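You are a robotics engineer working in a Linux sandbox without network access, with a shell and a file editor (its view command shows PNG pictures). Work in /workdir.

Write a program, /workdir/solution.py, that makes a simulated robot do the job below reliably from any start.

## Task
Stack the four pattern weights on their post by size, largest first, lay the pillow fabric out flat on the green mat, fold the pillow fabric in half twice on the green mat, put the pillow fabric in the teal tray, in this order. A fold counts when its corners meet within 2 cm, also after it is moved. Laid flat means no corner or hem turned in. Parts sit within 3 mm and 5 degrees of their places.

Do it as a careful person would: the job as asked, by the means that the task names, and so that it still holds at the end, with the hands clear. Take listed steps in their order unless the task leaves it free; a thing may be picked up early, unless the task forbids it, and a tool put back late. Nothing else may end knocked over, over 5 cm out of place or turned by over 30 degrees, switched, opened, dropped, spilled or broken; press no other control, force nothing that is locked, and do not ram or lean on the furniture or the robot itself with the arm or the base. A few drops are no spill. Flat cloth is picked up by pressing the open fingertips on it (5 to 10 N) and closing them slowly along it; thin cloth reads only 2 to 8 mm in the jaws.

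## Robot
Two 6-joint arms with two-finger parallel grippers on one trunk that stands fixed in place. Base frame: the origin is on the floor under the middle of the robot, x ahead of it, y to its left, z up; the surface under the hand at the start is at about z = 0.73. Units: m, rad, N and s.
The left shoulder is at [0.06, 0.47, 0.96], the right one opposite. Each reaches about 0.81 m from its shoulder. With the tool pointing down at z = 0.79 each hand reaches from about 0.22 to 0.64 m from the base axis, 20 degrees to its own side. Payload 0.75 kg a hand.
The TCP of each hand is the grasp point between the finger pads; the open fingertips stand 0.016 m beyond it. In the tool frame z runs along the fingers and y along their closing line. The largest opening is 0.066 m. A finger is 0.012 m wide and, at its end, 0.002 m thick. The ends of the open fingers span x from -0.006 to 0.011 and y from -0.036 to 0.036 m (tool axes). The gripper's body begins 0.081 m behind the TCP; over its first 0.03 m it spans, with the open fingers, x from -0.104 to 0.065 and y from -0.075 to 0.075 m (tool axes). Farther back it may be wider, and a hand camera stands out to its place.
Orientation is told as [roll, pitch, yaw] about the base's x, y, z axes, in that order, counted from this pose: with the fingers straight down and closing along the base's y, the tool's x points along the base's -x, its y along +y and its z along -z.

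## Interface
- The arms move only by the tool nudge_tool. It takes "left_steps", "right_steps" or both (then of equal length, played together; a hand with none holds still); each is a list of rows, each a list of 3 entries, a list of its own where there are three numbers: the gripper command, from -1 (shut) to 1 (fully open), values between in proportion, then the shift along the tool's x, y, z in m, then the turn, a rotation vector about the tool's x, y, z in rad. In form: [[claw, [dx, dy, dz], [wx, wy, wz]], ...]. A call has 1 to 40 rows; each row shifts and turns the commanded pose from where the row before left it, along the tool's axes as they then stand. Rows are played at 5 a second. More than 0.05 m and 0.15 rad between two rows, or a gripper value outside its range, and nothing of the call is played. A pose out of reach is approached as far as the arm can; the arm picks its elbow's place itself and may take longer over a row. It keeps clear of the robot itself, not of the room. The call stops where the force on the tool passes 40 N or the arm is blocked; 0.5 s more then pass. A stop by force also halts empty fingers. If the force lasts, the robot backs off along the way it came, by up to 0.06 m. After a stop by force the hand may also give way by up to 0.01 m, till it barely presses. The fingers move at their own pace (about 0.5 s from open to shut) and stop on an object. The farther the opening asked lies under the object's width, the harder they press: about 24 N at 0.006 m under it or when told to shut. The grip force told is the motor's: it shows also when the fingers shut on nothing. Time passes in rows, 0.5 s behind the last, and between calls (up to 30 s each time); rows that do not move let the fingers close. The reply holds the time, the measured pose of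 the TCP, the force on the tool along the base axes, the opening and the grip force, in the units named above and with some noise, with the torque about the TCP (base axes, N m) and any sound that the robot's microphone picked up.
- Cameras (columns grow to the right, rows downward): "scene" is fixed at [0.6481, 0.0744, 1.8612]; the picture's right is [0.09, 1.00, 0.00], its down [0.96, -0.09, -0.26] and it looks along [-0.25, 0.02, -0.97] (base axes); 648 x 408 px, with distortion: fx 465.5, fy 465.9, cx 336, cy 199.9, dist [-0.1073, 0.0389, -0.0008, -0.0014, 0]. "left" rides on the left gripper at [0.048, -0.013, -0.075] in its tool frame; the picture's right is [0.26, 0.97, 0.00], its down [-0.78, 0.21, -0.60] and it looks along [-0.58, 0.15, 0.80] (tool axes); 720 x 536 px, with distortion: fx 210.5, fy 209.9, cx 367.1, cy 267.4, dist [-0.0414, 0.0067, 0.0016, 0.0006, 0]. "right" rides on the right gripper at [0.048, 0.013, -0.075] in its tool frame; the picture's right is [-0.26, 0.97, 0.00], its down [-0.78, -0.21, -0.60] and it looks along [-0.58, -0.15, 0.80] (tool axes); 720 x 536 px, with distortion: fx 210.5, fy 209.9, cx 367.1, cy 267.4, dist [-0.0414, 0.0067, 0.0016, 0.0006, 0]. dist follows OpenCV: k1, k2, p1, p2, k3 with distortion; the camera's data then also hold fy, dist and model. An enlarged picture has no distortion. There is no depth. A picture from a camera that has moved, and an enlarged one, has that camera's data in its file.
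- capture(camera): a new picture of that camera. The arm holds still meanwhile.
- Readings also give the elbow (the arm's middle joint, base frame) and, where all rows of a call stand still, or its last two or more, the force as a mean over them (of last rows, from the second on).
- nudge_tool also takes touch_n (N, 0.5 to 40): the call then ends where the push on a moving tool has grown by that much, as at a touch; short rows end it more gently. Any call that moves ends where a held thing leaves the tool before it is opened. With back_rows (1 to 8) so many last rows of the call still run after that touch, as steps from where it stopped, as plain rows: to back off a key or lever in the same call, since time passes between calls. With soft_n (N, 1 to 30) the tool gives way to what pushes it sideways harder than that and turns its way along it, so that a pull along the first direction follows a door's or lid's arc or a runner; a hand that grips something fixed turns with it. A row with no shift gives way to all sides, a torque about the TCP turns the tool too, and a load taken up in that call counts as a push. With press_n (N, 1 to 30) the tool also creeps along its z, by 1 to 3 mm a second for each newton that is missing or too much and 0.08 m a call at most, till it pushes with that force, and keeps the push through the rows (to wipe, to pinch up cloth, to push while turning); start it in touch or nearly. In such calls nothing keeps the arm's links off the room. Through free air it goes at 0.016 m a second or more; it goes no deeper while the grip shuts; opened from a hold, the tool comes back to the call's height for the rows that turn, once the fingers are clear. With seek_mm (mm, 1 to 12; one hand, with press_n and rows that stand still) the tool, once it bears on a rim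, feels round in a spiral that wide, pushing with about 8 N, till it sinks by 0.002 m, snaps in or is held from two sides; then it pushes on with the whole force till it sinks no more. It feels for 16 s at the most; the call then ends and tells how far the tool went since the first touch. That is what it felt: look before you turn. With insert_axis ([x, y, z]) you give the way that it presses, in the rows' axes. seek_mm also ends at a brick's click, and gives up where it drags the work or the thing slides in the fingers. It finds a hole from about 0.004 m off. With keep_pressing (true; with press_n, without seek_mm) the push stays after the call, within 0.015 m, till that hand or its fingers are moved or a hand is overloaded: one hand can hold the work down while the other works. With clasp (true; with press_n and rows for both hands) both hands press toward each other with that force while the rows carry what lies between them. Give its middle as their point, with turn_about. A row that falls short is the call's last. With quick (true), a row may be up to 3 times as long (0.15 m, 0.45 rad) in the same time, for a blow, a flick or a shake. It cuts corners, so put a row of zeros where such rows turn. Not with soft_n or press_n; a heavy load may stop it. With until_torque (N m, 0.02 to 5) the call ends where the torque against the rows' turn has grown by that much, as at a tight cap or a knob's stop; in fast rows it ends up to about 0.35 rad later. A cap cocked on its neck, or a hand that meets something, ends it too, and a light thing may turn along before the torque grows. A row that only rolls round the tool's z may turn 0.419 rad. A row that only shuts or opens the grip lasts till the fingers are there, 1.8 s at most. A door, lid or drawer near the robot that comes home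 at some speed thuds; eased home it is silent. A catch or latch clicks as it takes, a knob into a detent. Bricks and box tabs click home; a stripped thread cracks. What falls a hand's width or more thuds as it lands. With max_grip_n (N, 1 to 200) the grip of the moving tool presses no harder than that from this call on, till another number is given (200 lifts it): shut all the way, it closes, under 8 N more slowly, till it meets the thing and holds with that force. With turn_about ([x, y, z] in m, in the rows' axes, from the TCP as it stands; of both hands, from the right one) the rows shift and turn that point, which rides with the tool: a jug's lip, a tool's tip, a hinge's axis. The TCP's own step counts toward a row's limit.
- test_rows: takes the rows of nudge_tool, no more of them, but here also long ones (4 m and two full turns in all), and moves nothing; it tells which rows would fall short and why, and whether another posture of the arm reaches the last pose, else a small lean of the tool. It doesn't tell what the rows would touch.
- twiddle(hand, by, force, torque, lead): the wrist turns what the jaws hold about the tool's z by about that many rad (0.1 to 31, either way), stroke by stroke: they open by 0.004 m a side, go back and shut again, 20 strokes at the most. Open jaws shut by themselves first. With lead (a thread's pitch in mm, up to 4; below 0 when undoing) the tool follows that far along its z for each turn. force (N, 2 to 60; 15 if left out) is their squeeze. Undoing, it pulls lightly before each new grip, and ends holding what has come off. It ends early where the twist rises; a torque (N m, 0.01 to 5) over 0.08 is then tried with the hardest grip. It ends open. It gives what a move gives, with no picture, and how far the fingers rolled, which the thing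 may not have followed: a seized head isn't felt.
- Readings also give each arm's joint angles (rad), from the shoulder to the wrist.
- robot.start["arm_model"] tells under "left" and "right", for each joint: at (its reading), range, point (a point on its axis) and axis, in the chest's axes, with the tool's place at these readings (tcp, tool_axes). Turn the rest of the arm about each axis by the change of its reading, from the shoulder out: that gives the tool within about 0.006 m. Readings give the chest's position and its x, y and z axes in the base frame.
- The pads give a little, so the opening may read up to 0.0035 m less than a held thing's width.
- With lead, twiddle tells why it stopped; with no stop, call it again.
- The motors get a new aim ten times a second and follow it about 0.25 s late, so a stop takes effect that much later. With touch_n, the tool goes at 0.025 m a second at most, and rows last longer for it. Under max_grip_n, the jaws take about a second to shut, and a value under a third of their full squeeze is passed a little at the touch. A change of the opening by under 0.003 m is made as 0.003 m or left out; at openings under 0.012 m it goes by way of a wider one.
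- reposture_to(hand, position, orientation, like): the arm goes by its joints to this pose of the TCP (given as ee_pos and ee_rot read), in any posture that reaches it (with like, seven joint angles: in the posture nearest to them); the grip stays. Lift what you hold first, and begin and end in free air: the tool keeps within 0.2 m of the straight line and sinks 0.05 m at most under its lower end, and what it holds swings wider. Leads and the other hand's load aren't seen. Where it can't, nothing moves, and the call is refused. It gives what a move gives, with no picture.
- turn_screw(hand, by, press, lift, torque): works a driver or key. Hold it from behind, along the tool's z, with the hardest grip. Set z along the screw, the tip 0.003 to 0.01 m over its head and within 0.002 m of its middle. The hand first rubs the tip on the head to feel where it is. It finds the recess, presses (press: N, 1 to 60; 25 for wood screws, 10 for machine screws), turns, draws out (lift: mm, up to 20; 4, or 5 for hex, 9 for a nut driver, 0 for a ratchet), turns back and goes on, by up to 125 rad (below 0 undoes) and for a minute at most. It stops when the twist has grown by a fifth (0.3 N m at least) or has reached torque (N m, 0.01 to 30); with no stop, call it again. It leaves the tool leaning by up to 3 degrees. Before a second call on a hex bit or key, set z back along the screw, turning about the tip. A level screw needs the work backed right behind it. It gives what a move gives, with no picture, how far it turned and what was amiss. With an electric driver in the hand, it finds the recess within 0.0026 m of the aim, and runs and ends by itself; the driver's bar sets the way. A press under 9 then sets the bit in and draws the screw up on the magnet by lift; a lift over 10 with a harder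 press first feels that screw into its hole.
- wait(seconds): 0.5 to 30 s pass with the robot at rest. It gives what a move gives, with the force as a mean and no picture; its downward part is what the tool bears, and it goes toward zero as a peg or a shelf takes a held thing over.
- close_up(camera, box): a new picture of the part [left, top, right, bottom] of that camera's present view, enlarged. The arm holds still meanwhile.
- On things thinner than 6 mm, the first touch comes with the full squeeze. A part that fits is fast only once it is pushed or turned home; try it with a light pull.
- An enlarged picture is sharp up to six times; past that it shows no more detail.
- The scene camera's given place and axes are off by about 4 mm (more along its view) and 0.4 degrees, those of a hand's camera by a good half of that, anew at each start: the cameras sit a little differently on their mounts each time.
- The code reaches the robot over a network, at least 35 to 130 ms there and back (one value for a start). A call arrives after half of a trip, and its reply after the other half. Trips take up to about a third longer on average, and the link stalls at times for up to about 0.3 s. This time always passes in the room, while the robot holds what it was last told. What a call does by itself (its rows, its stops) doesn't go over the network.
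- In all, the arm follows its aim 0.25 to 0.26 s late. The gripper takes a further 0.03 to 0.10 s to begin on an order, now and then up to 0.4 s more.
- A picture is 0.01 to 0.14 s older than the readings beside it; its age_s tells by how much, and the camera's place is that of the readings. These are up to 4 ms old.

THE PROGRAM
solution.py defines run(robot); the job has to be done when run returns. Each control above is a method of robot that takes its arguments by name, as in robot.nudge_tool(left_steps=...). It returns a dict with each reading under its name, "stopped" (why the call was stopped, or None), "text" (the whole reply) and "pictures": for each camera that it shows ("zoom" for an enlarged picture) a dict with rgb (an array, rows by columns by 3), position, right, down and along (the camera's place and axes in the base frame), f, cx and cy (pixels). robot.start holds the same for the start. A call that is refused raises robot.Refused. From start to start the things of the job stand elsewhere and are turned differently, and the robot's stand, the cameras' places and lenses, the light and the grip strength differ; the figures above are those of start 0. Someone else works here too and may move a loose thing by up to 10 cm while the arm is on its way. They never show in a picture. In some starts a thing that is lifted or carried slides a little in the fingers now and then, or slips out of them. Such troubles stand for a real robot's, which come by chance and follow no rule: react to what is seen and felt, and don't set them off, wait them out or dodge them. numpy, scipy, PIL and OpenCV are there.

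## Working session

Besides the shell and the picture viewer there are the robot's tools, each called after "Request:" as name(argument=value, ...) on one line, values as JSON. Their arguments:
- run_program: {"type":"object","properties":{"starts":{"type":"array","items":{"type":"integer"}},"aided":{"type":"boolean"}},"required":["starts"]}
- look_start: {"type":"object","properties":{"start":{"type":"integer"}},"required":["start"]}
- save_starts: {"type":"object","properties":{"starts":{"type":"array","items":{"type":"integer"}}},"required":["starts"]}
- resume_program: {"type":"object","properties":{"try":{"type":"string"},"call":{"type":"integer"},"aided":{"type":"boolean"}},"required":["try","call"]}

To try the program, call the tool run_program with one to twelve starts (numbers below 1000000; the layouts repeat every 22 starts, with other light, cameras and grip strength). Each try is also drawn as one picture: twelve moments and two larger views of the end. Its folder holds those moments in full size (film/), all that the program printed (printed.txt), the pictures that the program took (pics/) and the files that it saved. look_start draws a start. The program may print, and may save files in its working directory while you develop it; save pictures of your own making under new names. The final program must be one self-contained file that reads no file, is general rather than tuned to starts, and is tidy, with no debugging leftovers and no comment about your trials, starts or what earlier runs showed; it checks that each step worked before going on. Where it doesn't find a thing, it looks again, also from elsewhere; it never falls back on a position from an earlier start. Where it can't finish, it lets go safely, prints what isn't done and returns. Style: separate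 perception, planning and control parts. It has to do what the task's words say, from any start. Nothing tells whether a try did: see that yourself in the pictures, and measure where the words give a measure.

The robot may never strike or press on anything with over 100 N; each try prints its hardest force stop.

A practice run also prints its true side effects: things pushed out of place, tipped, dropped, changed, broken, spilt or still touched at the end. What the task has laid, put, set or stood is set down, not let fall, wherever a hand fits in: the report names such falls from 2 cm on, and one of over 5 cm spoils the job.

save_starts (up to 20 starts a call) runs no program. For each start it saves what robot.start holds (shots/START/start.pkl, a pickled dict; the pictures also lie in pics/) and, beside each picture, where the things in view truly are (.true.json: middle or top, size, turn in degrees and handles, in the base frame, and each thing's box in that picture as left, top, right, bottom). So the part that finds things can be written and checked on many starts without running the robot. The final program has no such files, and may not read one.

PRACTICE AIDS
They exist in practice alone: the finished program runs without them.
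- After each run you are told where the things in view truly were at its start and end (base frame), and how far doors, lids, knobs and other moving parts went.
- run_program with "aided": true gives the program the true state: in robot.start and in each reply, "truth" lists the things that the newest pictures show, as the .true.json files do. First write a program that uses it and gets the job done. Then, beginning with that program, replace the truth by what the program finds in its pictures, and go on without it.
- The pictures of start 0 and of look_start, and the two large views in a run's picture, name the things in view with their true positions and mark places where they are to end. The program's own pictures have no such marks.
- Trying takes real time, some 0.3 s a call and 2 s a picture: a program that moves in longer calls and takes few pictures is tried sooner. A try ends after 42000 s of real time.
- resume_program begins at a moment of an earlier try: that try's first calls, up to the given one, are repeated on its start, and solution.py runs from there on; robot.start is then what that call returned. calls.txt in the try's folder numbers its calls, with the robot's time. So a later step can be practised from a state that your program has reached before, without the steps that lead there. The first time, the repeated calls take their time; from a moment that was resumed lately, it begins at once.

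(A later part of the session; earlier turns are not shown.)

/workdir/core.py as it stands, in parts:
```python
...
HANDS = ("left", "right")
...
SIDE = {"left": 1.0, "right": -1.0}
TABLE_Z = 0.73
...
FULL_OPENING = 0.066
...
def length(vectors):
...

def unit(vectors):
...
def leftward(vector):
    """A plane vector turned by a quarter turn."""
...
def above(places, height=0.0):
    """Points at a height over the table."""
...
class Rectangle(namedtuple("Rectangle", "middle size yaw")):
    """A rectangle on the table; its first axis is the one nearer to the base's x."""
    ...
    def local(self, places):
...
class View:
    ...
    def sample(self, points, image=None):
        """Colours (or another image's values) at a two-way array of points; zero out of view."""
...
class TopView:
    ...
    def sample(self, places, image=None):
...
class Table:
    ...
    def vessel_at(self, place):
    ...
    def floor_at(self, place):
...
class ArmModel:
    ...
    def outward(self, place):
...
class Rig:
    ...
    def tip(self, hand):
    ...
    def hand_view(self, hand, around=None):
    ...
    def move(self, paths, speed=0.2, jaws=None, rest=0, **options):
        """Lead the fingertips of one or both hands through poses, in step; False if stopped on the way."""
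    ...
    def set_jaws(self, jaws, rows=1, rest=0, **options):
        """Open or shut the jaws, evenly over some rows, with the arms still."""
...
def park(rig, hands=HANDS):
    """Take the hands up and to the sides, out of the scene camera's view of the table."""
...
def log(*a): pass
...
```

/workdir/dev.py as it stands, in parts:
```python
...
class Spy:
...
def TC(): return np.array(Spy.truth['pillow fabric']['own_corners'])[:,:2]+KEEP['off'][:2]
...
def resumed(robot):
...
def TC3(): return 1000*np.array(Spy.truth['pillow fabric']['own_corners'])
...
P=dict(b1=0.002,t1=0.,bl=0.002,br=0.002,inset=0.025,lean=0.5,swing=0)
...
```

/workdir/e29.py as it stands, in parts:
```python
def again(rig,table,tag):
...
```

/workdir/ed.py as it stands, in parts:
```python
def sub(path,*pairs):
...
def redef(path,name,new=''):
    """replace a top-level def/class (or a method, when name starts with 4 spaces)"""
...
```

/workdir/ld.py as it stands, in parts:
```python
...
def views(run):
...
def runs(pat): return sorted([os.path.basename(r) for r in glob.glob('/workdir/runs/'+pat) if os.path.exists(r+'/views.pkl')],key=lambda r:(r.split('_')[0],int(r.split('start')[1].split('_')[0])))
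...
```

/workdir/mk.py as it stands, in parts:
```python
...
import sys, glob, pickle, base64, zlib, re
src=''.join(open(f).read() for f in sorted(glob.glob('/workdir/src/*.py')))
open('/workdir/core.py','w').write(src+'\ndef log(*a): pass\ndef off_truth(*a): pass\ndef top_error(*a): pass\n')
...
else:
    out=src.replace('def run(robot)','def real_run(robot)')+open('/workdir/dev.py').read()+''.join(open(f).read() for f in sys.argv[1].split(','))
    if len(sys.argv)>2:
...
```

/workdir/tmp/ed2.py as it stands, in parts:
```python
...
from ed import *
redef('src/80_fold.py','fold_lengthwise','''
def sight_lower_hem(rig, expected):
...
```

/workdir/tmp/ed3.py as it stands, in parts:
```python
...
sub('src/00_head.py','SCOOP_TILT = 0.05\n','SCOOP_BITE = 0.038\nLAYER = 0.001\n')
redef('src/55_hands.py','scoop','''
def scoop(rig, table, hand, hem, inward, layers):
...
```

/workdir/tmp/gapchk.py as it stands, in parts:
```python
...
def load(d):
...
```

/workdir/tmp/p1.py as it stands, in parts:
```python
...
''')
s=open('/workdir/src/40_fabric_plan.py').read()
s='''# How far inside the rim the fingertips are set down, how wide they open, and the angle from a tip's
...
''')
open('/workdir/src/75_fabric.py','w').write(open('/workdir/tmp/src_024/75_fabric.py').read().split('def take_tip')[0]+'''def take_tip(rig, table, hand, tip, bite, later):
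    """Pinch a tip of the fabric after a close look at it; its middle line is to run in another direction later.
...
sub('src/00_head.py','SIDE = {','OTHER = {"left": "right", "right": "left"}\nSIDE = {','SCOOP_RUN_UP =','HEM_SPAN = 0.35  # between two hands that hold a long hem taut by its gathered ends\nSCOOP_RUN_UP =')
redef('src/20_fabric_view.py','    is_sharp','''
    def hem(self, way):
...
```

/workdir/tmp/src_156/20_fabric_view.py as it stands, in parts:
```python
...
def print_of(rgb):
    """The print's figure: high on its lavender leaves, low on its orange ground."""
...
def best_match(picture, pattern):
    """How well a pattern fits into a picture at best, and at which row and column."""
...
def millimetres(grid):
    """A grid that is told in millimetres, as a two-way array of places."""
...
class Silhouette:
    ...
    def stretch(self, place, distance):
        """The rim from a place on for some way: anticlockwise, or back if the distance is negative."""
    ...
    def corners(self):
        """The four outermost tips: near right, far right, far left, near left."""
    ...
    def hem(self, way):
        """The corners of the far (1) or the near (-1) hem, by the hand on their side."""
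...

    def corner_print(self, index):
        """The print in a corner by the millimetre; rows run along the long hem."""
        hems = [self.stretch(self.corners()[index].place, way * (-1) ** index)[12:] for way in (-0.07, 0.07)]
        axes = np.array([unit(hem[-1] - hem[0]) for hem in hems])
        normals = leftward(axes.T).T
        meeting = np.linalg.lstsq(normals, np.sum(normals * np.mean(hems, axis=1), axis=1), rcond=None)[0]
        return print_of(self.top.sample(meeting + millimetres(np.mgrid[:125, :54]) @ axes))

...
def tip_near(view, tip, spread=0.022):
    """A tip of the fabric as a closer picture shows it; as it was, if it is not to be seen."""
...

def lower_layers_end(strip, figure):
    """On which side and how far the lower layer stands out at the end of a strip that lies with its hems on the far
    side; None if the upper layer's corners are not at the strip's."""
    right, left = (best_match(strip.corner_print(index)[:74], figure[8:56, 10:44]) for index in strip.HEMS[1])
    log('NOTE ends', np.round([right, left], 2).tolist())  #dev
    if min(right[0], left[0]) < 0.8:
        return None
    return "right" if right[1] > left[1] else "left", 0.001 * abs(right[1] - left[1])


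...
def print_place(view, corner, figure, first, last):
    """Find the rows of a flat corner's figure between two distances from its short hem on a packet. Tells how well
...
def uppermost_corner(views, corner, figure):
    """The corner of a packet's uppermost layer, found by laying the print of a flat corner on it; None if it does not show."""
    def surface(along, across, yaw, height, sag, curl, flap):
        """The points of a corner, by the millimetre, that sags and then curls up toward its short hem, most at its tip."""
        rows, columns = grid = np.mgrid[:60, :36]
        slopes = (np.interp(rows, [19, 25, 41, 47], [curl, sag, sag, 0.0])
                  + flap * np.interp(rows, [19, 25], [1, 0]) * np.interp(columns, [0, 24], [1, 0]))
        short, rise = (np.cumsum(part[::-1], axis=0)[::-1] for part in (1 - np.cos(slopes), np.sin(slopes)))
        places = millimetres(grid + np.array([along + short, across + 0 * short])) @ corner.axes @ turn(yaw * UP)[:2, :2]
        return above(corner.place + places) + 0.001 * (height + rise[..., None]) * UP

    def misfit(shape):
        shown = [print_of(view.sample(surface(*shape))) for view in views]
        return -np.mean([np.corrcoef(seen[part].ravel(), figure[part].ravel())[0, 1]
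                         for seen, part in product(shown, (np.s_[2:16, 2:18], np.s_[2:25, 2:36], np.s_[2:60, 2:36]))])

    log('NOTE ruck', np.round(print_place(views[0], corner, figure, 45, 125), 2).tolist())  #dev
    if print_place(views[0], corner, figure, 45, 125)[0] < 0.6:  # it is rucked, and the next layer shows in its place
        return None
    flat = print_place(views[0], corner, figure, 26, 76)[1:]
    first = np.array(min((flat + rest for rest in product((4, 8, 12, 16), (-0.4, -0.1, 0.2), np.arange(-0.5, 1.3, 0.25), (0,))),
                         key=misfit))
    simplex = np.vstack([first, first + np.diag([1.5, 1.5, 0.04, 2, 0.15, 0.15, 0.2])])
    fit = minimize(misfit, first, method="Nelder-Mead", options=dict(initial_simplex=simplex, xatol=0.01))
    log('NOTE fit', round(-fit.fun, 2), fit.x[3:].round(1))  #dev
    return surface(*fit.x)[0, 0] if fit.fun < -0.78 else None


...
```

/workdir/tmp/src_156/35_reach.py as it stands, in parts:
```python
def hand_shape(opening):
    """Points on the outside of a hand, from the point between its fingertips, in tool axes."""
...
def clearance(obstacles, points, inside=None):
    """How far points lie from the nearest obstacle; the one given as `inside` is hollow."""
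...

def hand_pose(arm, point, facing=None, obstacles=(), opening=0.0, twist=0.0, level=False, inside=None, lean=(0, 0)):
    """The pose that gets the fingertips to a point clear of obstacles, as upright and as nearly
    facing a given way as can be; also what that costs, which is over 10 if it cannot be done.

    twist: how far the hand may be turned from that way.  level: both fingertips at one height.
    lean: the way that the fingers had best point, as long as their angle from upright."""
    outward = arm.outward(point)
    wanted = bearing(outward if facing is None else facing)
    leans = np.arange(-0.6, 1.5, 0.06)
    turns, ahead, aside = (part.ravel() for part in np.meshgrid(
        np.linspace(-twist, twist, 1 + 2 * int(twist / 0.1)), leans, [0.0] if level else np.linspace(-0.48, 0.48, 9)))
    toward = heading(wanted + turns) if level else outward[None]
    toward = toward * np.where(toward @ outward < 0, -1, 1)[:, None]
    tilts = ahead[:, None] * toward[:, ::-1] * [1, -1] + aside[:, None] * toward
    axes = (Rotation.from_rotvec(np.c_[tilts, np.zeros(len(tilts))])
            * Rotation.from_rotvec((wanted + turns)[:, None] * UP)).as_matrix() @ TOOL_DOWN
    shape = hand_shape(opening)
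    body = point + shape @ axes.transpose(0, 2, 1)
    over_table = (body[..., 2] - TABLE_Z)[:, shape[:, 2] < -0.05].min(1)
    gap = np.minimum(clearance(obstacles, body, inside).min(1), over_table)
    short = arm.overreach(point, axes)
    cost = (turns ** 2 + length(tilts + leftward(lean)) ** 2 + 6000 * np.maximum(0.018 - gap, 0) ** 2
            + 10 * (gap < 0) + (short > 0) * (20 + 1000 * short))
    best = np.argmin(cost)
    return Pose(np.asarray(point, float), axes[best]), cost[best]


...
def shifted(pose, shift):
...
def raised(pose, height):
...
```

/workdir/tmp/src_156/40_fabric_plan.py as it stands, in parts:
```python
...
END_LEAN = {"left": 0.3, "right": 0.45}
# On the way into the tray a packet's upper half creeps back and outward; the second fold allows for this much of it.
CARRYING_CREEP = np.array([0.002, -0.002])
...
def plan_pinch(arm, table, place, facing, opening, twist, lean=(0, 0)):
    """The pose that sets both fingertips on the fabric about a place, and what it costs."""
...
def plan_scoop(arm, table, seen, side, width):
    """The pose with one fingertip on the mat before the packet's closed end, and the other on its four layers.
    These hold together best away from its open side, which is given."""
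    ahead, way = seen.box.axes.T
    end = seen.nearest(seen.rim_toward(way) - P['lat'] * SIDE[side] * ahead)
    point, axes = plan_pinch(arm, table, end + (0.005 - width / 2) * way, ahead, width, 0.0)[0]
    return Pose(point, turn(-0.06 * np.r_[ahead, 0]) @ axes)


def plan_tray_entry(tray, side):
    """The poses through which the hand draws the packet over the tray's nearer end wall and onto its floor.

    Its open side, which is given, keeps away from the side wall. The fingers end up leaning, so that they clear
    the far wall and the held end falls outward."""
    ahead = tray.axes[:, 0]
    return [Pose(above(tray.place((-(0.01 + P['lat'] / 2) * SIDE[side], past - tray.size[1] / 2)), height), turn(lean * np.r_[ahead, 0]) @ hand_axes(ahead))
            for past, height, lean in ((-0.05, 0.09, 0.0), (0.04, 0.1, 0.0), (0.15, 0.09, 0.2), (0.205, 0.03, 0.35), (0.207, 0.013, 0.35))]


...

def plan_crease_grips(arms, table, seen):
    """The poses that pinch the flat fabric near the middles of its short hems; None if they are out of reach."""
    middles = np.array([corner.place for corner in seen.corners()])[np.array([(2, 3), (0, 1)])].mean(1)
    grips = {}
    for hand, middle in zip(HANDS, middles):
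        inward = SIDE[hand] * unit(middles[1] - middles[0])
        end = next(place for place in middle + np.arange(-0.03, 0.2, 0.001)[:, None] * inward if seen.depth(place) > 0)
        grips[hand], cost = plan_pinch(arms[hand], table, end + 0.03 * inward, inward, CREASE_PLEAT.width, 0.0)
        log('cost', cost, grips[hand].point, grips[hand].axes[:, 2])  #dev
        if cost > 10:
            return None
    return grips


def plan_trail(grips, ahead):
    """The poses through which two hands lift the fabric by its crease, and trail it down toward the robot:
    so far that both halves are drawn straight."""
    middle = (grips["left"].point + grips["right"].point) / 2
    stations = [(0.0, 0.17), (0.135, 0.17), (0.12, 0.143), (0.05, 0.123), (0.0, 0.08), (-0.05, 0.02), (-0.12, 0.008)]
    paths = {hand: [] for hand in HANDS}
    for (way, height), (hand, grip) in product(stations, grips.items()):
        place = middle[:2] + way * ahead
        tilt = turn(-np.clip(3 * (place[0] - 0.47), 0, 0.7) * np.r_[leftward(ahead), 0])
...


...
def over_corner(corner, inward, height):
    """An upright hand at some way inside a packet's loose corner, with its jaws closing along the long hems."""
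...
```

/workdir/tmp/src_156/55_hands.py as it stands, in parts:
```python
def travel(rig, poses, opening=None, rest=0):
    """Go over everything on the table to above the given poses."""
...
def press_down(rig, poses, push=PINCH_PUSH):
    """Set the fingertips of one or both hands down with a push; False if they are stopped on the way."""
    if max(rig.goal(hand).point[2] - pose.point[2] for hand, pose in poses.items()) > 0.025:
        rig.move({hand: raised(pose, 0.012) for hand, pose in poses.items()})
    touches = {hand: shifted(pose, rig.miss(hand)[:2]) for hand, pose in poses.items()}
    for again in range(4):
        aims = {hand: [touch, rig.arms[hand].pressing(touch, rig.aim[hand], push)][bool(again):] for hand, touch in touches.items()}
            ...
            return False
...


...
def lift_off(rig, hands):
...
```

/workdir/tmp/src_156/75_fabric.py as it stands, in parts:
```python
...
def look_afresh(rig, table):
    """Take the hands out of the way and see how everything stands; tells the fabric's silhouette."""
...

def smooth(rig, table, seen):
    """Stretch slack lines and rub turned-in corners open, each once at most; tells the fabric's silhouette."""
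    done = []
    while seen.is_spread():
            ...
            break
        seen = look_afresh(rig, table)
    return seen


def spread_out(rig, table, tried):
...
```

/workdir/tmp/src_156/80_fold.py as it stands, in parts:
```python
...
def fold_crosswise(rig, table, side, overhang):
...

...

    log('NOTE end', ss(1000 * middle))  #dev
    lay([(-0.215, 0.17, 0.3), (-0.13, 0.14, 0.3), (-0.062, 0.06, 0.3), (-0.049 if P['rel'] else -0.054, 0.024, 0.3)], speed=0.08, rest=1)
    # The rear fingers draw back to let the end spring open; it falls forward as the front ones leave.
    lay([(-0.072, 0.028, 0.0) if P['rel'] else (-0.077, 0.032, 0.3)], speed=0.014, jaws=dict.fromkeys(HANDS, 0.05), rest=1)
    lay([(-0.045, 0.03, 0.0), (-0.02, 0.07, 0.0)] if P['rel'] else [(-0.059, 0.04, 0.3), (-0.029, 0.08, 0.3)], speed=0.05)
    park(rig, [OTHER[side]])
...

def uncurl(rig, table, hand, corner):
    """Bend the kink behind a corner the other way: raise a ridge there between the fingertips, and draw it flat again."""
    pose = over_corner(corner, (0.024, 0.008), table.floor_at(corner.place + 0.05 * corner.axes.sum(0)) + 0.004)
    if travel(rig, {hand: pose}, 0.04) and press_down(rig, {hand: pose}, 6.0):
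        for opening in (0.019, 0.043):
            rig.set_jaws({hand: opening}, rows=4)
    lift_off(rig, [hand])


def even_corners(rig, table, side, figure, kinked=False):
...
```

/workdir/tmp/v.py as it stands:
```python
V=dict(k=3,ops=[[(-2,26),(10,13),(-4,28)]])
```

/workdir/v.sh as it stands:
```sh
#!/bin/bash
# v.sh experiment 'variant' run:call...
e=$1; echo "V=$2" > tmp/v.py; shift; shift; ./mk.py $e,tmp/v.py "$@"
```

```bash
cd /workdir && grep -n "VESSELS" -A4 src/15_things.py | head -12; cat > tmp/tw.py <<'E'
import sys,re; sys.path.insert(0,'/workdir')
from ld import *
for r in sum((runs(p+'_*') for p in sys.argv[1:]),[]):
    L=open(f'runs/{r}/log.txt').read().splitlines(); num=lambda l:int(l[1:].split()[0]); N=[num(l) for l in L if 'NOTE in ' in l]
    if not N: continue
    V=pickle.load(open(f'runs/{r}/views.pkl','rb')); out=[]
    for n in N:
        T=[v for v in V if v['n']<=n][-1]['truth']; t=T['teal tray']; tray=Rectangle(np.array(t['centre'][:2]),np.array([0.2,0.26]),np.radians(t['yaw']+90 if t['yaw']<0 else t['yaw']-90))
        C=np.array(T['pillow fabric']['own_corners']); c=C[np.argmax(C[:,2])]; l=tray.local(c)
        out.append(f"{n}: tray {1000*tray.middle[0]:.0f},{1000*tray.middle[1]:.0f} side {1000*(0.1-abs(l[0])):.0f} end {1000*(0.13+l[1]):.0f} z{1000*(c[2]-.73):.0f}")
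    print(r,*out,sep=' | ')
E
python3 tmp/tw.py 152 154 156; python3 -c "
import pickle
V=pickle.load(open('/workdir/runs/156_start205/views.pkl','rb')); print(V[-1]['truth']['teal tray'])"
```

```text
82:VESSELS = {"teal tray": Vessel((0.197, 0.257), 0.003, 0.04, 0.004),
83-           "basket": Vessel((0.215, 0.195), 0.005, 0.06, 0.005),
84-           "weight tray": Vessel((0.17, 0.15), 0.01, 0.012, 0.007)}
85-
86-
--
107:        return VESSELS[name].floor if name else 0.0
108-
109-    def see_post(self, view):
110-        near, spread = (self.mat.middle, 0.55) if self.post is None else (self.post, 0.2)
111-        seen = find_post(view, near, spread, 0.002)
--
152_start69 | 521: tray 384,413 side 26 end 33 z13 | 535: tray 384,413 side 24 end 31 z10 | 549: tray 384,413 side 22 end 31 z11
152_start75 | 331: tray 367,394 side 36 end 18 z14 | 345: tray 367,394 side 36 end 13 z11
152_start78 | 439: tray 406,435 side 33 end 15 z7 | 453: tray 406,435 side 33 end 15 z7 | 467: tray 406,435 side 11 end 28 z9
152_start79 | 328: tray 357,369 side 35 end 24 z12
154_start91 | 339: tray 384,413 side 33 end 17 z8
154_start92 | 346: tray 368,356 side 24 end 25 z14 | 360: tray 368,356 side 21 end 27 z5 | 374: tray 368,356 side 20 end 26 z7 | 1046: tray 368,356 side 28 end 11 z18
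154_start94 | 385: tray 366,381 side 36 end 32 z18 | 399: tray 366,381 side 33 end 27 z11
154_start95 | 343: tray 394,366 side 20 end 26 z12 | 357: tray 394,366 side 18 end 28 z8
154_start96 | 573: tray 398,363 side 15 end 44 z12
154_start99 | 387: tray 379,340 side 15 end 39 z9
154_start174 | 382: tray 377,359 side 20 end 47 z12
156_start203 | 301: tray 385,411 side 32 end 34 z17 | 315: tray 385,411 side 28 end 32 z13
156_start204 | 394: tray 366,381 side 26 end 24 z10
156_start205 | 302: tray 393,366 side 4 end 34 z29 | 317: tray 397,363 side 4 end 35 z29 | 332: tray 405,359 side 4 end 33 z28
156_start207 | 351: tray 367,395 side 20 end 24 z15 | 365: tray 367,395 side 21 end 23 z11 | 379: tray 367,395 side 19 end 20 z12
156_start211 | 347: tray 357,369 side 34 end 27 z7
{'name': 'teal tray', 'centre': [0.405, 0.359, 0.75], 'size': [0.26, 0.2, 0.04], 'yaw': -93.0, 'tilt': 0, 'foot_top_z': [0.73, 0.77]}
```

```bash
cd /workdir && cat ed.py | head -30; cat > tmp/ed1.py <<'E'
import sys; sys.path.insert(0,'/workdir')
from ed import *
V,Rr,Pl,H,F,G=('/workdir/src/'+n for n in ('20_fabric_view.py','35_reach.py','40_fabric_plan.py','55_hands.py','75_fabric.py','80_fold.py'))
# constants
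sub(Pl,"P['lat'] * SIDE[side] * ahead","0.02 * SIDE[side] * ahead","-(0.01 + P['lat'] / 2) * SIDE[side]","-0.02 * SIDE[side]")
sub(G,"(-0.049 if P['rel'] else -0.054, 0.024, 0.3)","(-0.049, 0.024, 0.3)",
 "[(-0.072, 0.028, 0.0) if P['rel'] else (-0.077, 0.032, 0.3)]","[(-0.072, 0.028, 0.0)]",
 "[(-0.045, 0.03, 0.0), (-0.02, 0.07, 0.0)] if P['rel'] else [(-0.059, 0.04, 0.3), (-0.029, 0.08, 0.3)]","[(-0.045, 0.03, 0.0), (-0.02, 0.07, 0.0)]")
# safety
sub(H,"""> 0.025:
        rig.move({hand: raised(pose, 0.012) for hand, pose in poses.items()})
""","""> 0.025:
        if not rig.move({hand: raised(pose, 0.012) for hand, pose in poses.items()}, speed=0.11):
            return False
""")
sub(Rr,"def hand_pose(","""def has_room(table, pose, opening):
    \"\"\"Whether a hand in a pose keeps clear of what stands on the table.\"\"\"
    body = pose.point + hand_shape(opening) @ pose.axes.T
    return clearance(table.obstacles, body, table.vessels.get(table.vessel_at(pose.point))).min() > 0.004


def hand_pose(""")
redef(G,'uncurl','''def uncurl(rig, table, hand, corner):
    """Bend the kink behind a corner the other way: raise a ridge there between the fingertips, and draw it flat again."""
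    pose = over_corner(corner, (0.024, 0.008), table.floor_at(corner.place + 0.05 * corner.axes.sum(0)) + 0.004)
    if has_room(table, pose, 0.043) and travel(rig, {hand: pose}, 0.04):
        if press_down(rig, {hand: pose}, 6.0):
            for opening in (0.019, 0.043):
                rig.set_jaws({hand: opening}, rows=4)
        lift_off(rig, [hand])
''')
# flipped layer
sub(V,"""    log('NOTE ruck', np.round(print_place(views[0], corner, figure, 45, 125), 2).tolist())  #dev
    if print_place(views[0], corner, figure, 45, 125)[0] < 0.6:  # it is rucked, and the next layer shows in its place
        return None
""","""    nearer, farther = (print_place(views[0], corner, figure, first, first + 40)[0] for first in (45, 85))
    log('NOTE ruck', round(nearer, 2), round(farther, 2))  #dev
    if nearer < 0.7 or farther < 0.56:  # the layer is rucked or turned back, and the next one shows in its place
        return None
""")
# standing corners
redef(V,'corner_print','''    def hems_meeting(self, index):
        """Where the hems that run into a corner would meet, and the ways from there along the long and the short one."""
        hems = [self.stretch(self.corners()[index].place, way * (-1) ** index)[12:] for way in (-0.07, 0.07)]
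        axes = np.array([unit(hem[-1] - hem[0]) for hem in hems])
        normals = leftward(axes.T).T
        return np.linalg.lstsq(normals, np.sum(normals * np.mean(hems, axis=1), axis=1), rcond=None)[0], axes

    def corner_print(self, index):
        """The print in a corner by the millimetre; rows run along the long hem."""
        meeting, axes = self.hems_meeting(index)
        return print_of(self.top.sample(meeting + millimetres(np.mgrid[:125, :54]) @ axes))
''') if 0 else None
sub(V,'''    def corner_print(self, index):
        """The print in a corner by the millimetre; rows run along the long hem."""
        hems =''','''    def hems_meeting(self, index):
        """Where the hems that run into a corner would meet, and the ways from there along the long and the short one."""
        hems =''',
'''        meeting = np.linalg.lstsq(normals, np.sum(normals * np.mean(hems, axis=1), axis=1), rcond=None)[0]
''','''        return np.linalg.lstsq(normals, np.sum(normals * np.mean(hems, axis=1), axis=1), rcond=None)[0], axes

    def corner_print(self, index):
        """The print in a corner by the millimetre; rows run along the long hem."""
        meeting, axes = self.hems_meeting(index)
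''')
sub(V,"def lower_layers_end(",'''def corner_rise(view, scene, seen, index):
    """How high a corner stands: by how far its tip shifts against the print behind it, from the scene camera's
    picture to a slanting one."""
    corner = seen.corners()[index]
    inner = corner.place + 0.065 * corner.inward
    pattern = print_of(seen.top.sample(inner + millimetres(np.mgrid[-25:26, -25:26])))
    score, *cell = best_match(print_of(view.sample(above(inner + millimetres(np.mgrid[-45:46, -45:46]), 0.002))), pattern)
    expected = corner._replace(place=corner.place + 0.001 * (np.array(cell) - 20))
    slant = np.subtract(*((corner.place - point[:2]) / (point[2] - TABLE_Z) for point in (view.pose.point, scene.pose.point)))
    return (tip_near(view, expected, 0.03).place - expected.place) @ slant / (slant @ slant) if score > 0.5 else 0.0


def lower_layers_end(''')
sub(Pl,"def plan_crease_grips(",'''def plan_end_look(arm, seen, hand):
    """The pose from which a hand's camera looks aslant at the corners on the other hand's side."""
    facing = -SIDE[hand] * seen.box.axes[:, 1]
    return hand_pose(arm, above(seen.middle + 0.03 * facing - [0.03, 0], 0.14), facing, lean=0.7 * facing)[0]


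def plan_flattening(arm, table, seen, index):
    """The poses through which fingertips stroke a standing corner down, till they lie on either side of its kink;
    None if they cannot get there."""
    meeting, axes = seen.hems_meeting(index)
    inward = unit(axes.sum(0))
    facing = leftward(inward) * np.sign(leftward(inward) @ arm.outward(meeting))
    pose, cost = plan_pinch(arm, table, meeting + (0.007 + KINK_SPAN / 2) * inward, facing, KINK_SPAN, 0.3)
    return [raised(shifted(pose, way * inward), height) for way, height in ((0.016, 0.02), (0.014, 0.004), (0.0, 0.0))] if cost < 10 else None


def plan_crease_grips(''')
sub(Pl,"# On the way into the tray a","KINK_SPAN = 0.028  # how much of a corner the fingertips take between them to bend its kink back\n# On the way into the tray a")
sub(F,"def smooth(rig, table, seen):",'''def flatten_corners(rig, table, seen):
    """Find the corners that stand up, and pinch their kinks the other way; tells whether there were any."""
    standing = []
    for hand, indices in zip(HANDS, ((0, 1), (2, 3))):
        travel(rig, {hand: plan_end_look(rig.arms[hand], seen, hand)}, FULL_OPENING, rest=1)
        for index in indices:
            corner = seen.corners()[index]
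            view = rig.hand_view(hand, above(Rectangle(corner.place + 0.03 * corner.inward, np.full(2, 0.15), 0.0).corners))
            log('NOTE rise', index, round(1000 * corner_rise(view, rig.scene, seen, index)), true_rise(corner))  #dev
            if corner_rise(view, rig.scene, seen, index) > 0.006:
                standing.append(index)
        park(rig, [hand])
    for index in standing:
        hand = HANDS[index < 2]
        path = plan_flattening(rig.arms[hand], table, seen, index)
        if path and travel(rig, {hand: path[0]}, KINK_SPAN):
            if rig.move({hand: path[:-1]}, speed=0.08) and press_down(rig, {hand: path[-1]}):
                for opening in (0.003, KINK_SPAN + 0.004):
                    rig.set_jaws({hand: opening}, rows=6)
            lift_off(rig, [hand])
            if Spy.truth: rig.hand_view(hand); log('NOTE ironed', index, true_rise(seen.corners()[index]))  #dev
    return bool(standing)


def smooth(rig, table, seen):''',
'''"""Stretch slack lines and rub turned-in corners open, each once at most; tells the fabric's silhouette."""
    done = []''','''"""Rub turned-in corners open, stretch slack lines and flatten standing corners; tells the fabric's silhouette."""
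    done, flattenings = [], 0''',
'''        else:
            break
        seen = look_afresh(rig, table)
    return seen''','''        elif flattenings < 2 and flatten_corners(rig, table, seen):
            done, flattenings = tucked, flattenings + 1
        else:
            break
        seen = look_afresh(rig, table)
    return seen''')
sub(F,"done, flattenings = tucked, flattenings + 1","done, flattenings = [], flattenings + 1")
sub(Pl,"(0.135, 0.17), (0.12, 0.143), (0.05, 0.123), (0.0, 0.08), (-0.05, 0.02), (-0.12, 0.008)","(0.135, 0.165), (0.125, 0.154), (0.035, 0.124), (-0.01, 0.08), (-0.06, 0.02), (-0.12, 0.008)")
open('/workdir/dev.py','a').write('''
def true_rise(tip):
    if not Spy.truth: return ''
    k=np.argmin(length(TC()-tip.place)); return f'c{k}z{TC3()[k,2]-730:.0f}'
''')
E
python3 tmp/ed1.py; cat > e41.py <<'E'
def main(robot):
    rig,table=resumed(robot); seen=look_afresh(rig,table); flatten_corners(rig,table,seen); seen=look_afresh(rig,table); flatten_corners(rig,table,seen)
    print(*[l for l in open('log.txt') if 'NOTE' in l],sep='')
E
./v.sh e41.py "dict()" 155_start186:170
```

```text
def sub(path,*pairs):
    path='/workdir/'+path; s=open(path).read()
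    for a,b in zip(pairs[::2],pairs[1::2]):
        assert s.count(a)==1,(path,s.count(a),a); s=s.replace(a,b)
    open(path,'w').write(s)
def redef(path,name,new=''):
    """replace a top-level def/class (or a method, when name starts with 4 spaces)"""
    import re
    path='/workdir/'+path; s=open(path).read(); ind=name[:len(name)-len(name.lstrip())]; name=name.strip()
    m=re.search(rf'^{ind}(def|class) {name}\b.*?(?=^ {{0,{len(ind)}}}\S|\Z)',s,re.S|re.M); assert m,name
    new=new.strip('\n'); tail=m.group(0)[len(m.group(0).rstrip('\n')):]
    open(path,'w').write(s[:m.start()]+(new+tail if new else '')+s[m.end():])Traceback (most recent call last):
  File "/workdir/tmp/ed1.py", line 5, in <module>
    sub(Pl,"P['lat'] * SIDE[side] * ahead","0.02 * SIDE[side] * ahead","-(0.01 + P['lat'] / 2) * SIDE[side]","-0.02 * SIDE[side]")
    ~~~^^^^^^^^^^^^^^^^^^^^^^^^^^^^^^^^^^^^^^^^^^^^^^^^^^^^^^^^^^^^^^^^^^^^^^^^^^^^^^^^^^^^^^^^^^^^^^^^^^^^^^^^^^^^^^^^^^^^^^^^^^^
  File "/workdir/ed.py", line 2, in sub
    path='/workdir/'+path; s=open(path).read()
                             ~~~~^^^^^^
FileNotFoundError: [Errno 2] No such file or directory: '/workdir//workdir/src/40_fabric_plan.py'
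```

Request:
resume_program(try="155_start186", call=170, aided=true)

```text
start 186: the program ran to its end; ended at 223 s after 6 calls; force stops 0; side effects: none; picture: runs/162_start186/film.png
truly, at the start (base frame, m): weight post middle [0.583, -0.274, 0.772], turned 79.0 degrees; large pattern weight middle [0.467, -0.388, 0.744], turned -84.0 degrees; medium pattern weight middle [0.367, -0.329, 0.744], turned -84.0 degrees; small pattern weight middle [0.375, -0.407, 0.744], turned -84.0 degrees; tiny pattern weight middle [0.477, -0.314, 0.744], turned 145.0 degrees; pillow fabric middle [0.664, 0.413, 0.753], its own corners [[0.736, 0.513, 0.745], [0.564, 0.493, 0.739], [0.577, 0.319, 0.739], [0.778, 0.345, 0.747]], 27% lying open; green mat top [0.525, 0.025, 0.73], turned 90.0 degrees; fabric tray top [0.407, 0.382, 0.734], turned -88.0 degrees; teal tray middle [0.407, 0.382, 0.75], turned -88.0 degrees; pattern weight tray middle [0.417, -0.363, 0.736], turned -84.0 degrees; remnant basket middle [0.665, 0.41, 0.76], turned -84.0 degrees
truly, at the end (base frame, m): weight post middle [0.583, -0.274, 0.772], turned 79.0 degrees; large pattern weight middle [0.467, -0.388, 0.744], turned -84.0 degrees; medium pattern weight middle [0.367, -0.329, 0.744], turned -84.0 degrees; small pattern weight middle [0.375, -0.407, 0.744], turned -84.0 degrees; tiny pattern weight middle [0.477, -0.314, 0.744], turned 145.0 degrees; pillow fabric middle [0.524, 0.031, 0.731], its own corners [[0.385, -0.209, 0.731], [0.347, 0.224, 0.731], [0.653, 0.265, 0.731], [0.691, -0.169, 0.742]], 100% lying open; green mat top [0.525, 0.025, 0.73], turned 90.0 degrees; fabric tray top [0.407, 0.382, 0.734], turned -88.0 degrees; pattern weight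 tray middle [0.417, -0.363, 0.736], turned -84.0 degrees; teal tray middle [0.407, 0.382, 0.75], turned -88.0 degrees
Traceback (most recent call last):
  File "solution.py", line 2470, in run
    try: main(spy)
         ~~~~^^^^^
  File "solution.py", line 2571, in main
    rig,table=resumed(robot); seen=look_afresh(rig,table); flatten_corners(rig,table,seen); seen=look_afresh(rig,table); flatten_corners(rig,table,seen)
                                                           ^^^^^^^^^^^^^^^
NameError: name 'flatten_corners' is not defined. Did you mean: 'even_corners'?
```

```bash
cd /workdir && sed -i "s#'/workdir/src/'+n#'src/'+n#" tmp/ed1.py && cat tmp/ed1.py
```

```text
import sys; sys.path.insert(0,'/workdir')
from ed import *
V,Rr,Pl,H,F,G=('src/'+n for n in ('20_fabric_view.py','35_reach.py','40_fabric_plan.py','55_hands.py','75_fabric.py','80_fold.py'))
# constants
sub(Pl,"P['lat'] * SIDE[side] * ahead","0.02 * SIDE[side] * ahead","-(0.01 + P['lat'] / 2) * SIDE[side]","-0.02 * SIDE[side]")
sub(G,"(-0.049 if P['rel'] else -0.054, 0.024, 0.3)","(-0.049, 0.024, 0.3)",
 "[(-0.072, 0.028, 0.0) if P['rel'] else (-0.077, 0.032, 0.3)]","[(-0.072, 0.028, 0.0)]",
 "[(-0.045, 0.03, 0.0), (-0.02, 0.07, 0.0)] if P['rel'] else [(-0.059, 0.04, 0.3), (-0.029, 0.08, 0.3)]","[(-0.045, 0.03, 0.0), (-0.02, 0.07, 0.0)]")
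# safety
sub(H,"""> 0.025:
        rig.move({hand: raised(pose, 0.012) for hand, pose in poses.items()})
""","""> 0.025:
        if not rig.move({hand: raised(pose, 0.012) for hand, pose in poses.items()}, speed=0.11):
            return False
""")
sub(Rr,"def hand_pose(","""def has_room(table, pose, opening):
    \"\"\"Whether a hand in a pose keeps clear of what stands on the table.\"\"\"
    body = pose.point + hand_shape(opening) @ pose.axes.T
    return clearance(table.obstacles, body, table.vessels.get(table.vessel_at(pose.point))).min() > 0.004


def hand_pose(""")
redef(G,'uncurl','''def uncurl(rig, table, hand, corner):
    """Bend the kink behind a corner the other way: raise a ridge there between the fingertips, and draw it flat again."""
    pose = over_corner(corner, (0.024, 0.008), table.floor_at(corner.place + 0.05 * corner.axes.sum(0)) + 0.004)
    if has_room(table, pose, 0.043) and travel(rig, {hand: pose}, 0.04):
        if press_down(rig, {hand: pose}, 6.0):
            for opening in (0.019, 0.043):
                rig.set_jaws({hand: opening}, rows=4)
        lift_off(rig, [hand])
''')
# flipped layer
sub(V,"""    log('NOTE ruck', np.round(print_place(views[0], corner, figure, 45, 125), 2).tolist())  #dev
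    if print_place(views[0], corner, figure, 45, 125)[0] < 0.6:  # it is rucked, and the next layer shows in its place
        return None
""","""    nearer, farther = (print_place(views[0], corner, figure, first, first + 40)[0] for first in (45, 85))
    log('NOTE ruck', round(nearer, 2), round(farther, 2))  #dev
    if nearer < 0.7 or farther < 0.56:  # the layer is rucked or turned back, and the next one shows in its place
        return None
""")
# standing corners
redef(V,'corner_print','''    def hems_meeting(self, index):
        """Where the hems that run into a corner would meet, and the ways from there along the long and the short one."""
        hems = [self.stretch(self.corners()[index].place, way * (-1) ** index)[12:] for way in (-0.07, 0.07)]
        axes = np.array([unit(hem[-1] - hem[0]) for hem in hems])
        normals = leftward(axes.T).T
        return np.linalg.lstsq(normals, np.sum(normals * np.mean(hems, axis=1), axis=1), rcond=None)[0], axes

    def corner_print(self, index):
        """The print in a corner by the millimetre; rows run along the long hem."""
        meeting, axes = self.hems_meeting(index)
        return print_of(self.top.sample(meeting + millimetres(np.mgrid[:125, :54]) @ axes))
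''') if 0 else None
sub(V,'''    def corner_print(self, index):
        """The print in a corner by the millimetre; rows run along the long hem."""
        hems =''','''    def hems_meeting(self, index):
        """Where the hems that run into a corner would meet, and the ways from there along the long and the short one."""
        hems =''',
'''        meeting = np.linalg.lstsq(normals, np.sum(normals * np.mean(hems, axis=1), axis=1), rcond=None)[0]
''','''        return np.linalg.lstsq(normals, np.sum(normals * np.mean(hems, axis=1), axis=1), rcond=None)[0], axes

    def corner_print(self, index):
        """The print in a corner by the millimetre; rows run along the long hem."""
        meeting, axes = self.hems_meeting(index)
''')
sub(V,"def lower_layers_end(",'''def corner_rise(view, scene, seen, index):
    """How high a corner stands: by how far its tip shifts against the print behind it, from the scene camera's
    picture to a slanting one."""
    corner = seen.corners()[index]
    inner = corner.place + 0.065 * corner.inward
    pattern = print_of(seen.top.sample(inner + millimetres(np.mgrid[-25:26, -25:26])))
    score, *cell = best_match(print_of(view.sample(above(inner + millimetres(np.mgrid[-45:46, -45:46]), 0.002))), pattern)
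    expected = corner._replace(place=corner.place + 0.001 * (np.array(cell) - 20))
    slant = np.subtract(*((corner.place - point[:2]) / (point[2] - TABLE_Z) for point in (view.pose.point, scene.pose.point)))
    return (tip_near(view, expected, 0.03).place - expected.place) @ slant / (slant @ slant) if score > 0.5 else 0.0


def lower_layers_end(''')
sub(Pl,"def plan_crease_grips(",'''def plan_end_look(arm, seen, hand):
    """The pose from which a hand's camera looks aslant at the corners on the other hand's side."""
    facing = -SIDE[hand] * seen.box.axes[:, 1]
    return hand_pose(arm, above(seen.middle + 0.03 * facing - [0.03, 0], 0.14), facing, lean=0.7 * facing)[0]


def plan_flattening(arm, table, seen, index):
    """The poses through which fingertips stroke a standing corner down, till they lie on either side of its kink;
    None if they cannot get there."""
    meeting, axes = seen.hems_meeting(index)
    inward = unit(axes.sum(0))
    facing = leftward(inward) * np.sign(leftward(inward) @ arm.outward(meeting))
    pose, cost = plan_pinch(arm, table, meeting + (0.007 + KINK_SPAN / 2) * inward, facing, KINK_SPAN, 0.3)
    return [raised(shifted(pose, way * inward), height) for way, height in ((0.016, 0.02), (0.014, 0.004), (0.0, 0.0))] if cost < 10 else None


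def plan_crease_grips(''')
sub(Pl,"# On the way into the tray a","KINK_SPAN = 0.028  # how much of a corner the fingertips take between them to bend its kink back\n# On the way into the tray a")
sub(F,"def smooth(rig, table, seen):",'''def flatten_corners(rig, table, seen):
    """Find the corners that stand up, and pinch their kinks the other way; tells whether there were any."""
    standing = []
    for hand, indices in zip(HANDS, ((0, 1), (2, 3))):
        travel(rig, {hand: plan_end_look(rig.arms[hand], seen, hand)}, FULL_OPENING, rest=1)
        for index in indices:
            corner = seen.corners()[index]
            view = rig.hand_view(hand, above(Rectangle(corner.place + 0.03 * corner.inward, np.full(2, 0.15), 0.0).corners))
            log('NOTE rise', index, round(1000 * corner_rise(view, rig.scene, seen, index)), true_rise(corner))  #dev
            if corner_rise(view, rig.scene, seen, index) > 0.006:
                standing.append(index)
        park(rig, [hand])
    for index in standing:
        hand = HANDS[index < 2]
        path = plan_flattening(rig.arms[hand], table, seen, index)
        if path and travel(rig, {hand: path[0]}, KINK_SPAN):
            if rig.move({hand: path[:-1]}, speed=0.08) and press_down(rig, {hand: path[-1]}):
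                for opening in (0.003, KINK_SPAN + 0.004):
                    rig.set_jaws({hand: opening}, rows=6)
            lift_off(rig, [hand])
            if Spy.truth: rig.hand_view(hand); log('NOTE ironed', index, true_rise(seen.corners()[index]))  #dev
    return bool(standing)


def smooth(rig, table, seen):''',
'''"""Stretch slack lines and rub turned-in corners open, each once at most; tells the fabric's silhouette."""
    done = []''','''"""Rub turned-in corners open, stretch slack lines and flatten standing corners; tells the fabric's silhouette."""
    done, flattenings = [], 0''',
'''        else:
            break
        seen = look_afresh(rig, table)
    return seen''','''        elif flattenings < 2 and flatten_corners(rig, table, seen):
            done, flattenings = tucked, flattenings + 1
        else:
            break
        seen = look_afresh(rig, table)
    return seen''')
sub(F,"done, flattenings = tucked, flattenings + 1","done, flattenings = [], flattenings + 1")
sub(Pl,"(0.135, 0.17), (0.12, 0.143), (0.05, 0.123), (0.0, 0.08), (-0.05, 0.02), (-0.12, 0.008)","(0.135, 0.165), (0.125, 0.154), (0.035, 0.124), (-0.01, 0.08), (-0.06, 0.02), (-0.12, 0.008)")
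open('/workdir/dev.py','a').write('''
def true_rise(tip):
    if not Spy.truth: return ''
    k=np.argmin(length(TC()-tip.place)); return f'c{k}z{TC3()[k,2]-730:.0f}'
''')
```

```bash
cd /workdir && python3 tmp/ed1.py && ./v.sh e41.py "dict()" 155_start186:170 && cat e41.py && wc -l src/* && python3 tmp/undef.py solution.py | head -20
```

```text
def main(robot):
    rig,table=resumed(robot); seen=look_afresh(rig,table); flatten_corners(rig,table,seen); seen=look_afresh(rig,table); flatten_corners(rig,table,seen)
    print(*[l for l in open('log.txt') if 'NOTE' in l],sep='')
   152 src/00_head.py
   211 src/10_view.py
   133 src/15_things.py
   316 src/20_fabric_view.py
   137 src/30_arm.py
    76 src/35_reach.py
    26 src/38_weight_plan.py
   335 src/40_fabric_plan.py
   178 src/50_rig.py
   147 src/55_hands.py
    67 src/60_calib.py
   157 src/65_weights.py
   289 src/75_fabric.py
   251 src/80_fold.py
  2475 total
unused local waves in phases
unused local run in find_rim
unused local across in hem_corners
unused local run in __init__
unused local local in hanging_tip
unused local lowest in overreach
unused local share in plan_leg
unused local ahead in plan_tray_entry
unused local floor in plan_heap_grip
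unused local pull in plan_stretch
unused local pose in plan_flattening
unused local point in plan_end_carry
unused local chest in __init__
unused local again in press_down
unused local view in seek_weight
unused local ahead in hold_out
unused local across in hold_out
unused local closed in try_pleats
unused local thinnest in try_pleats
unused local thickest in try_pleats
```

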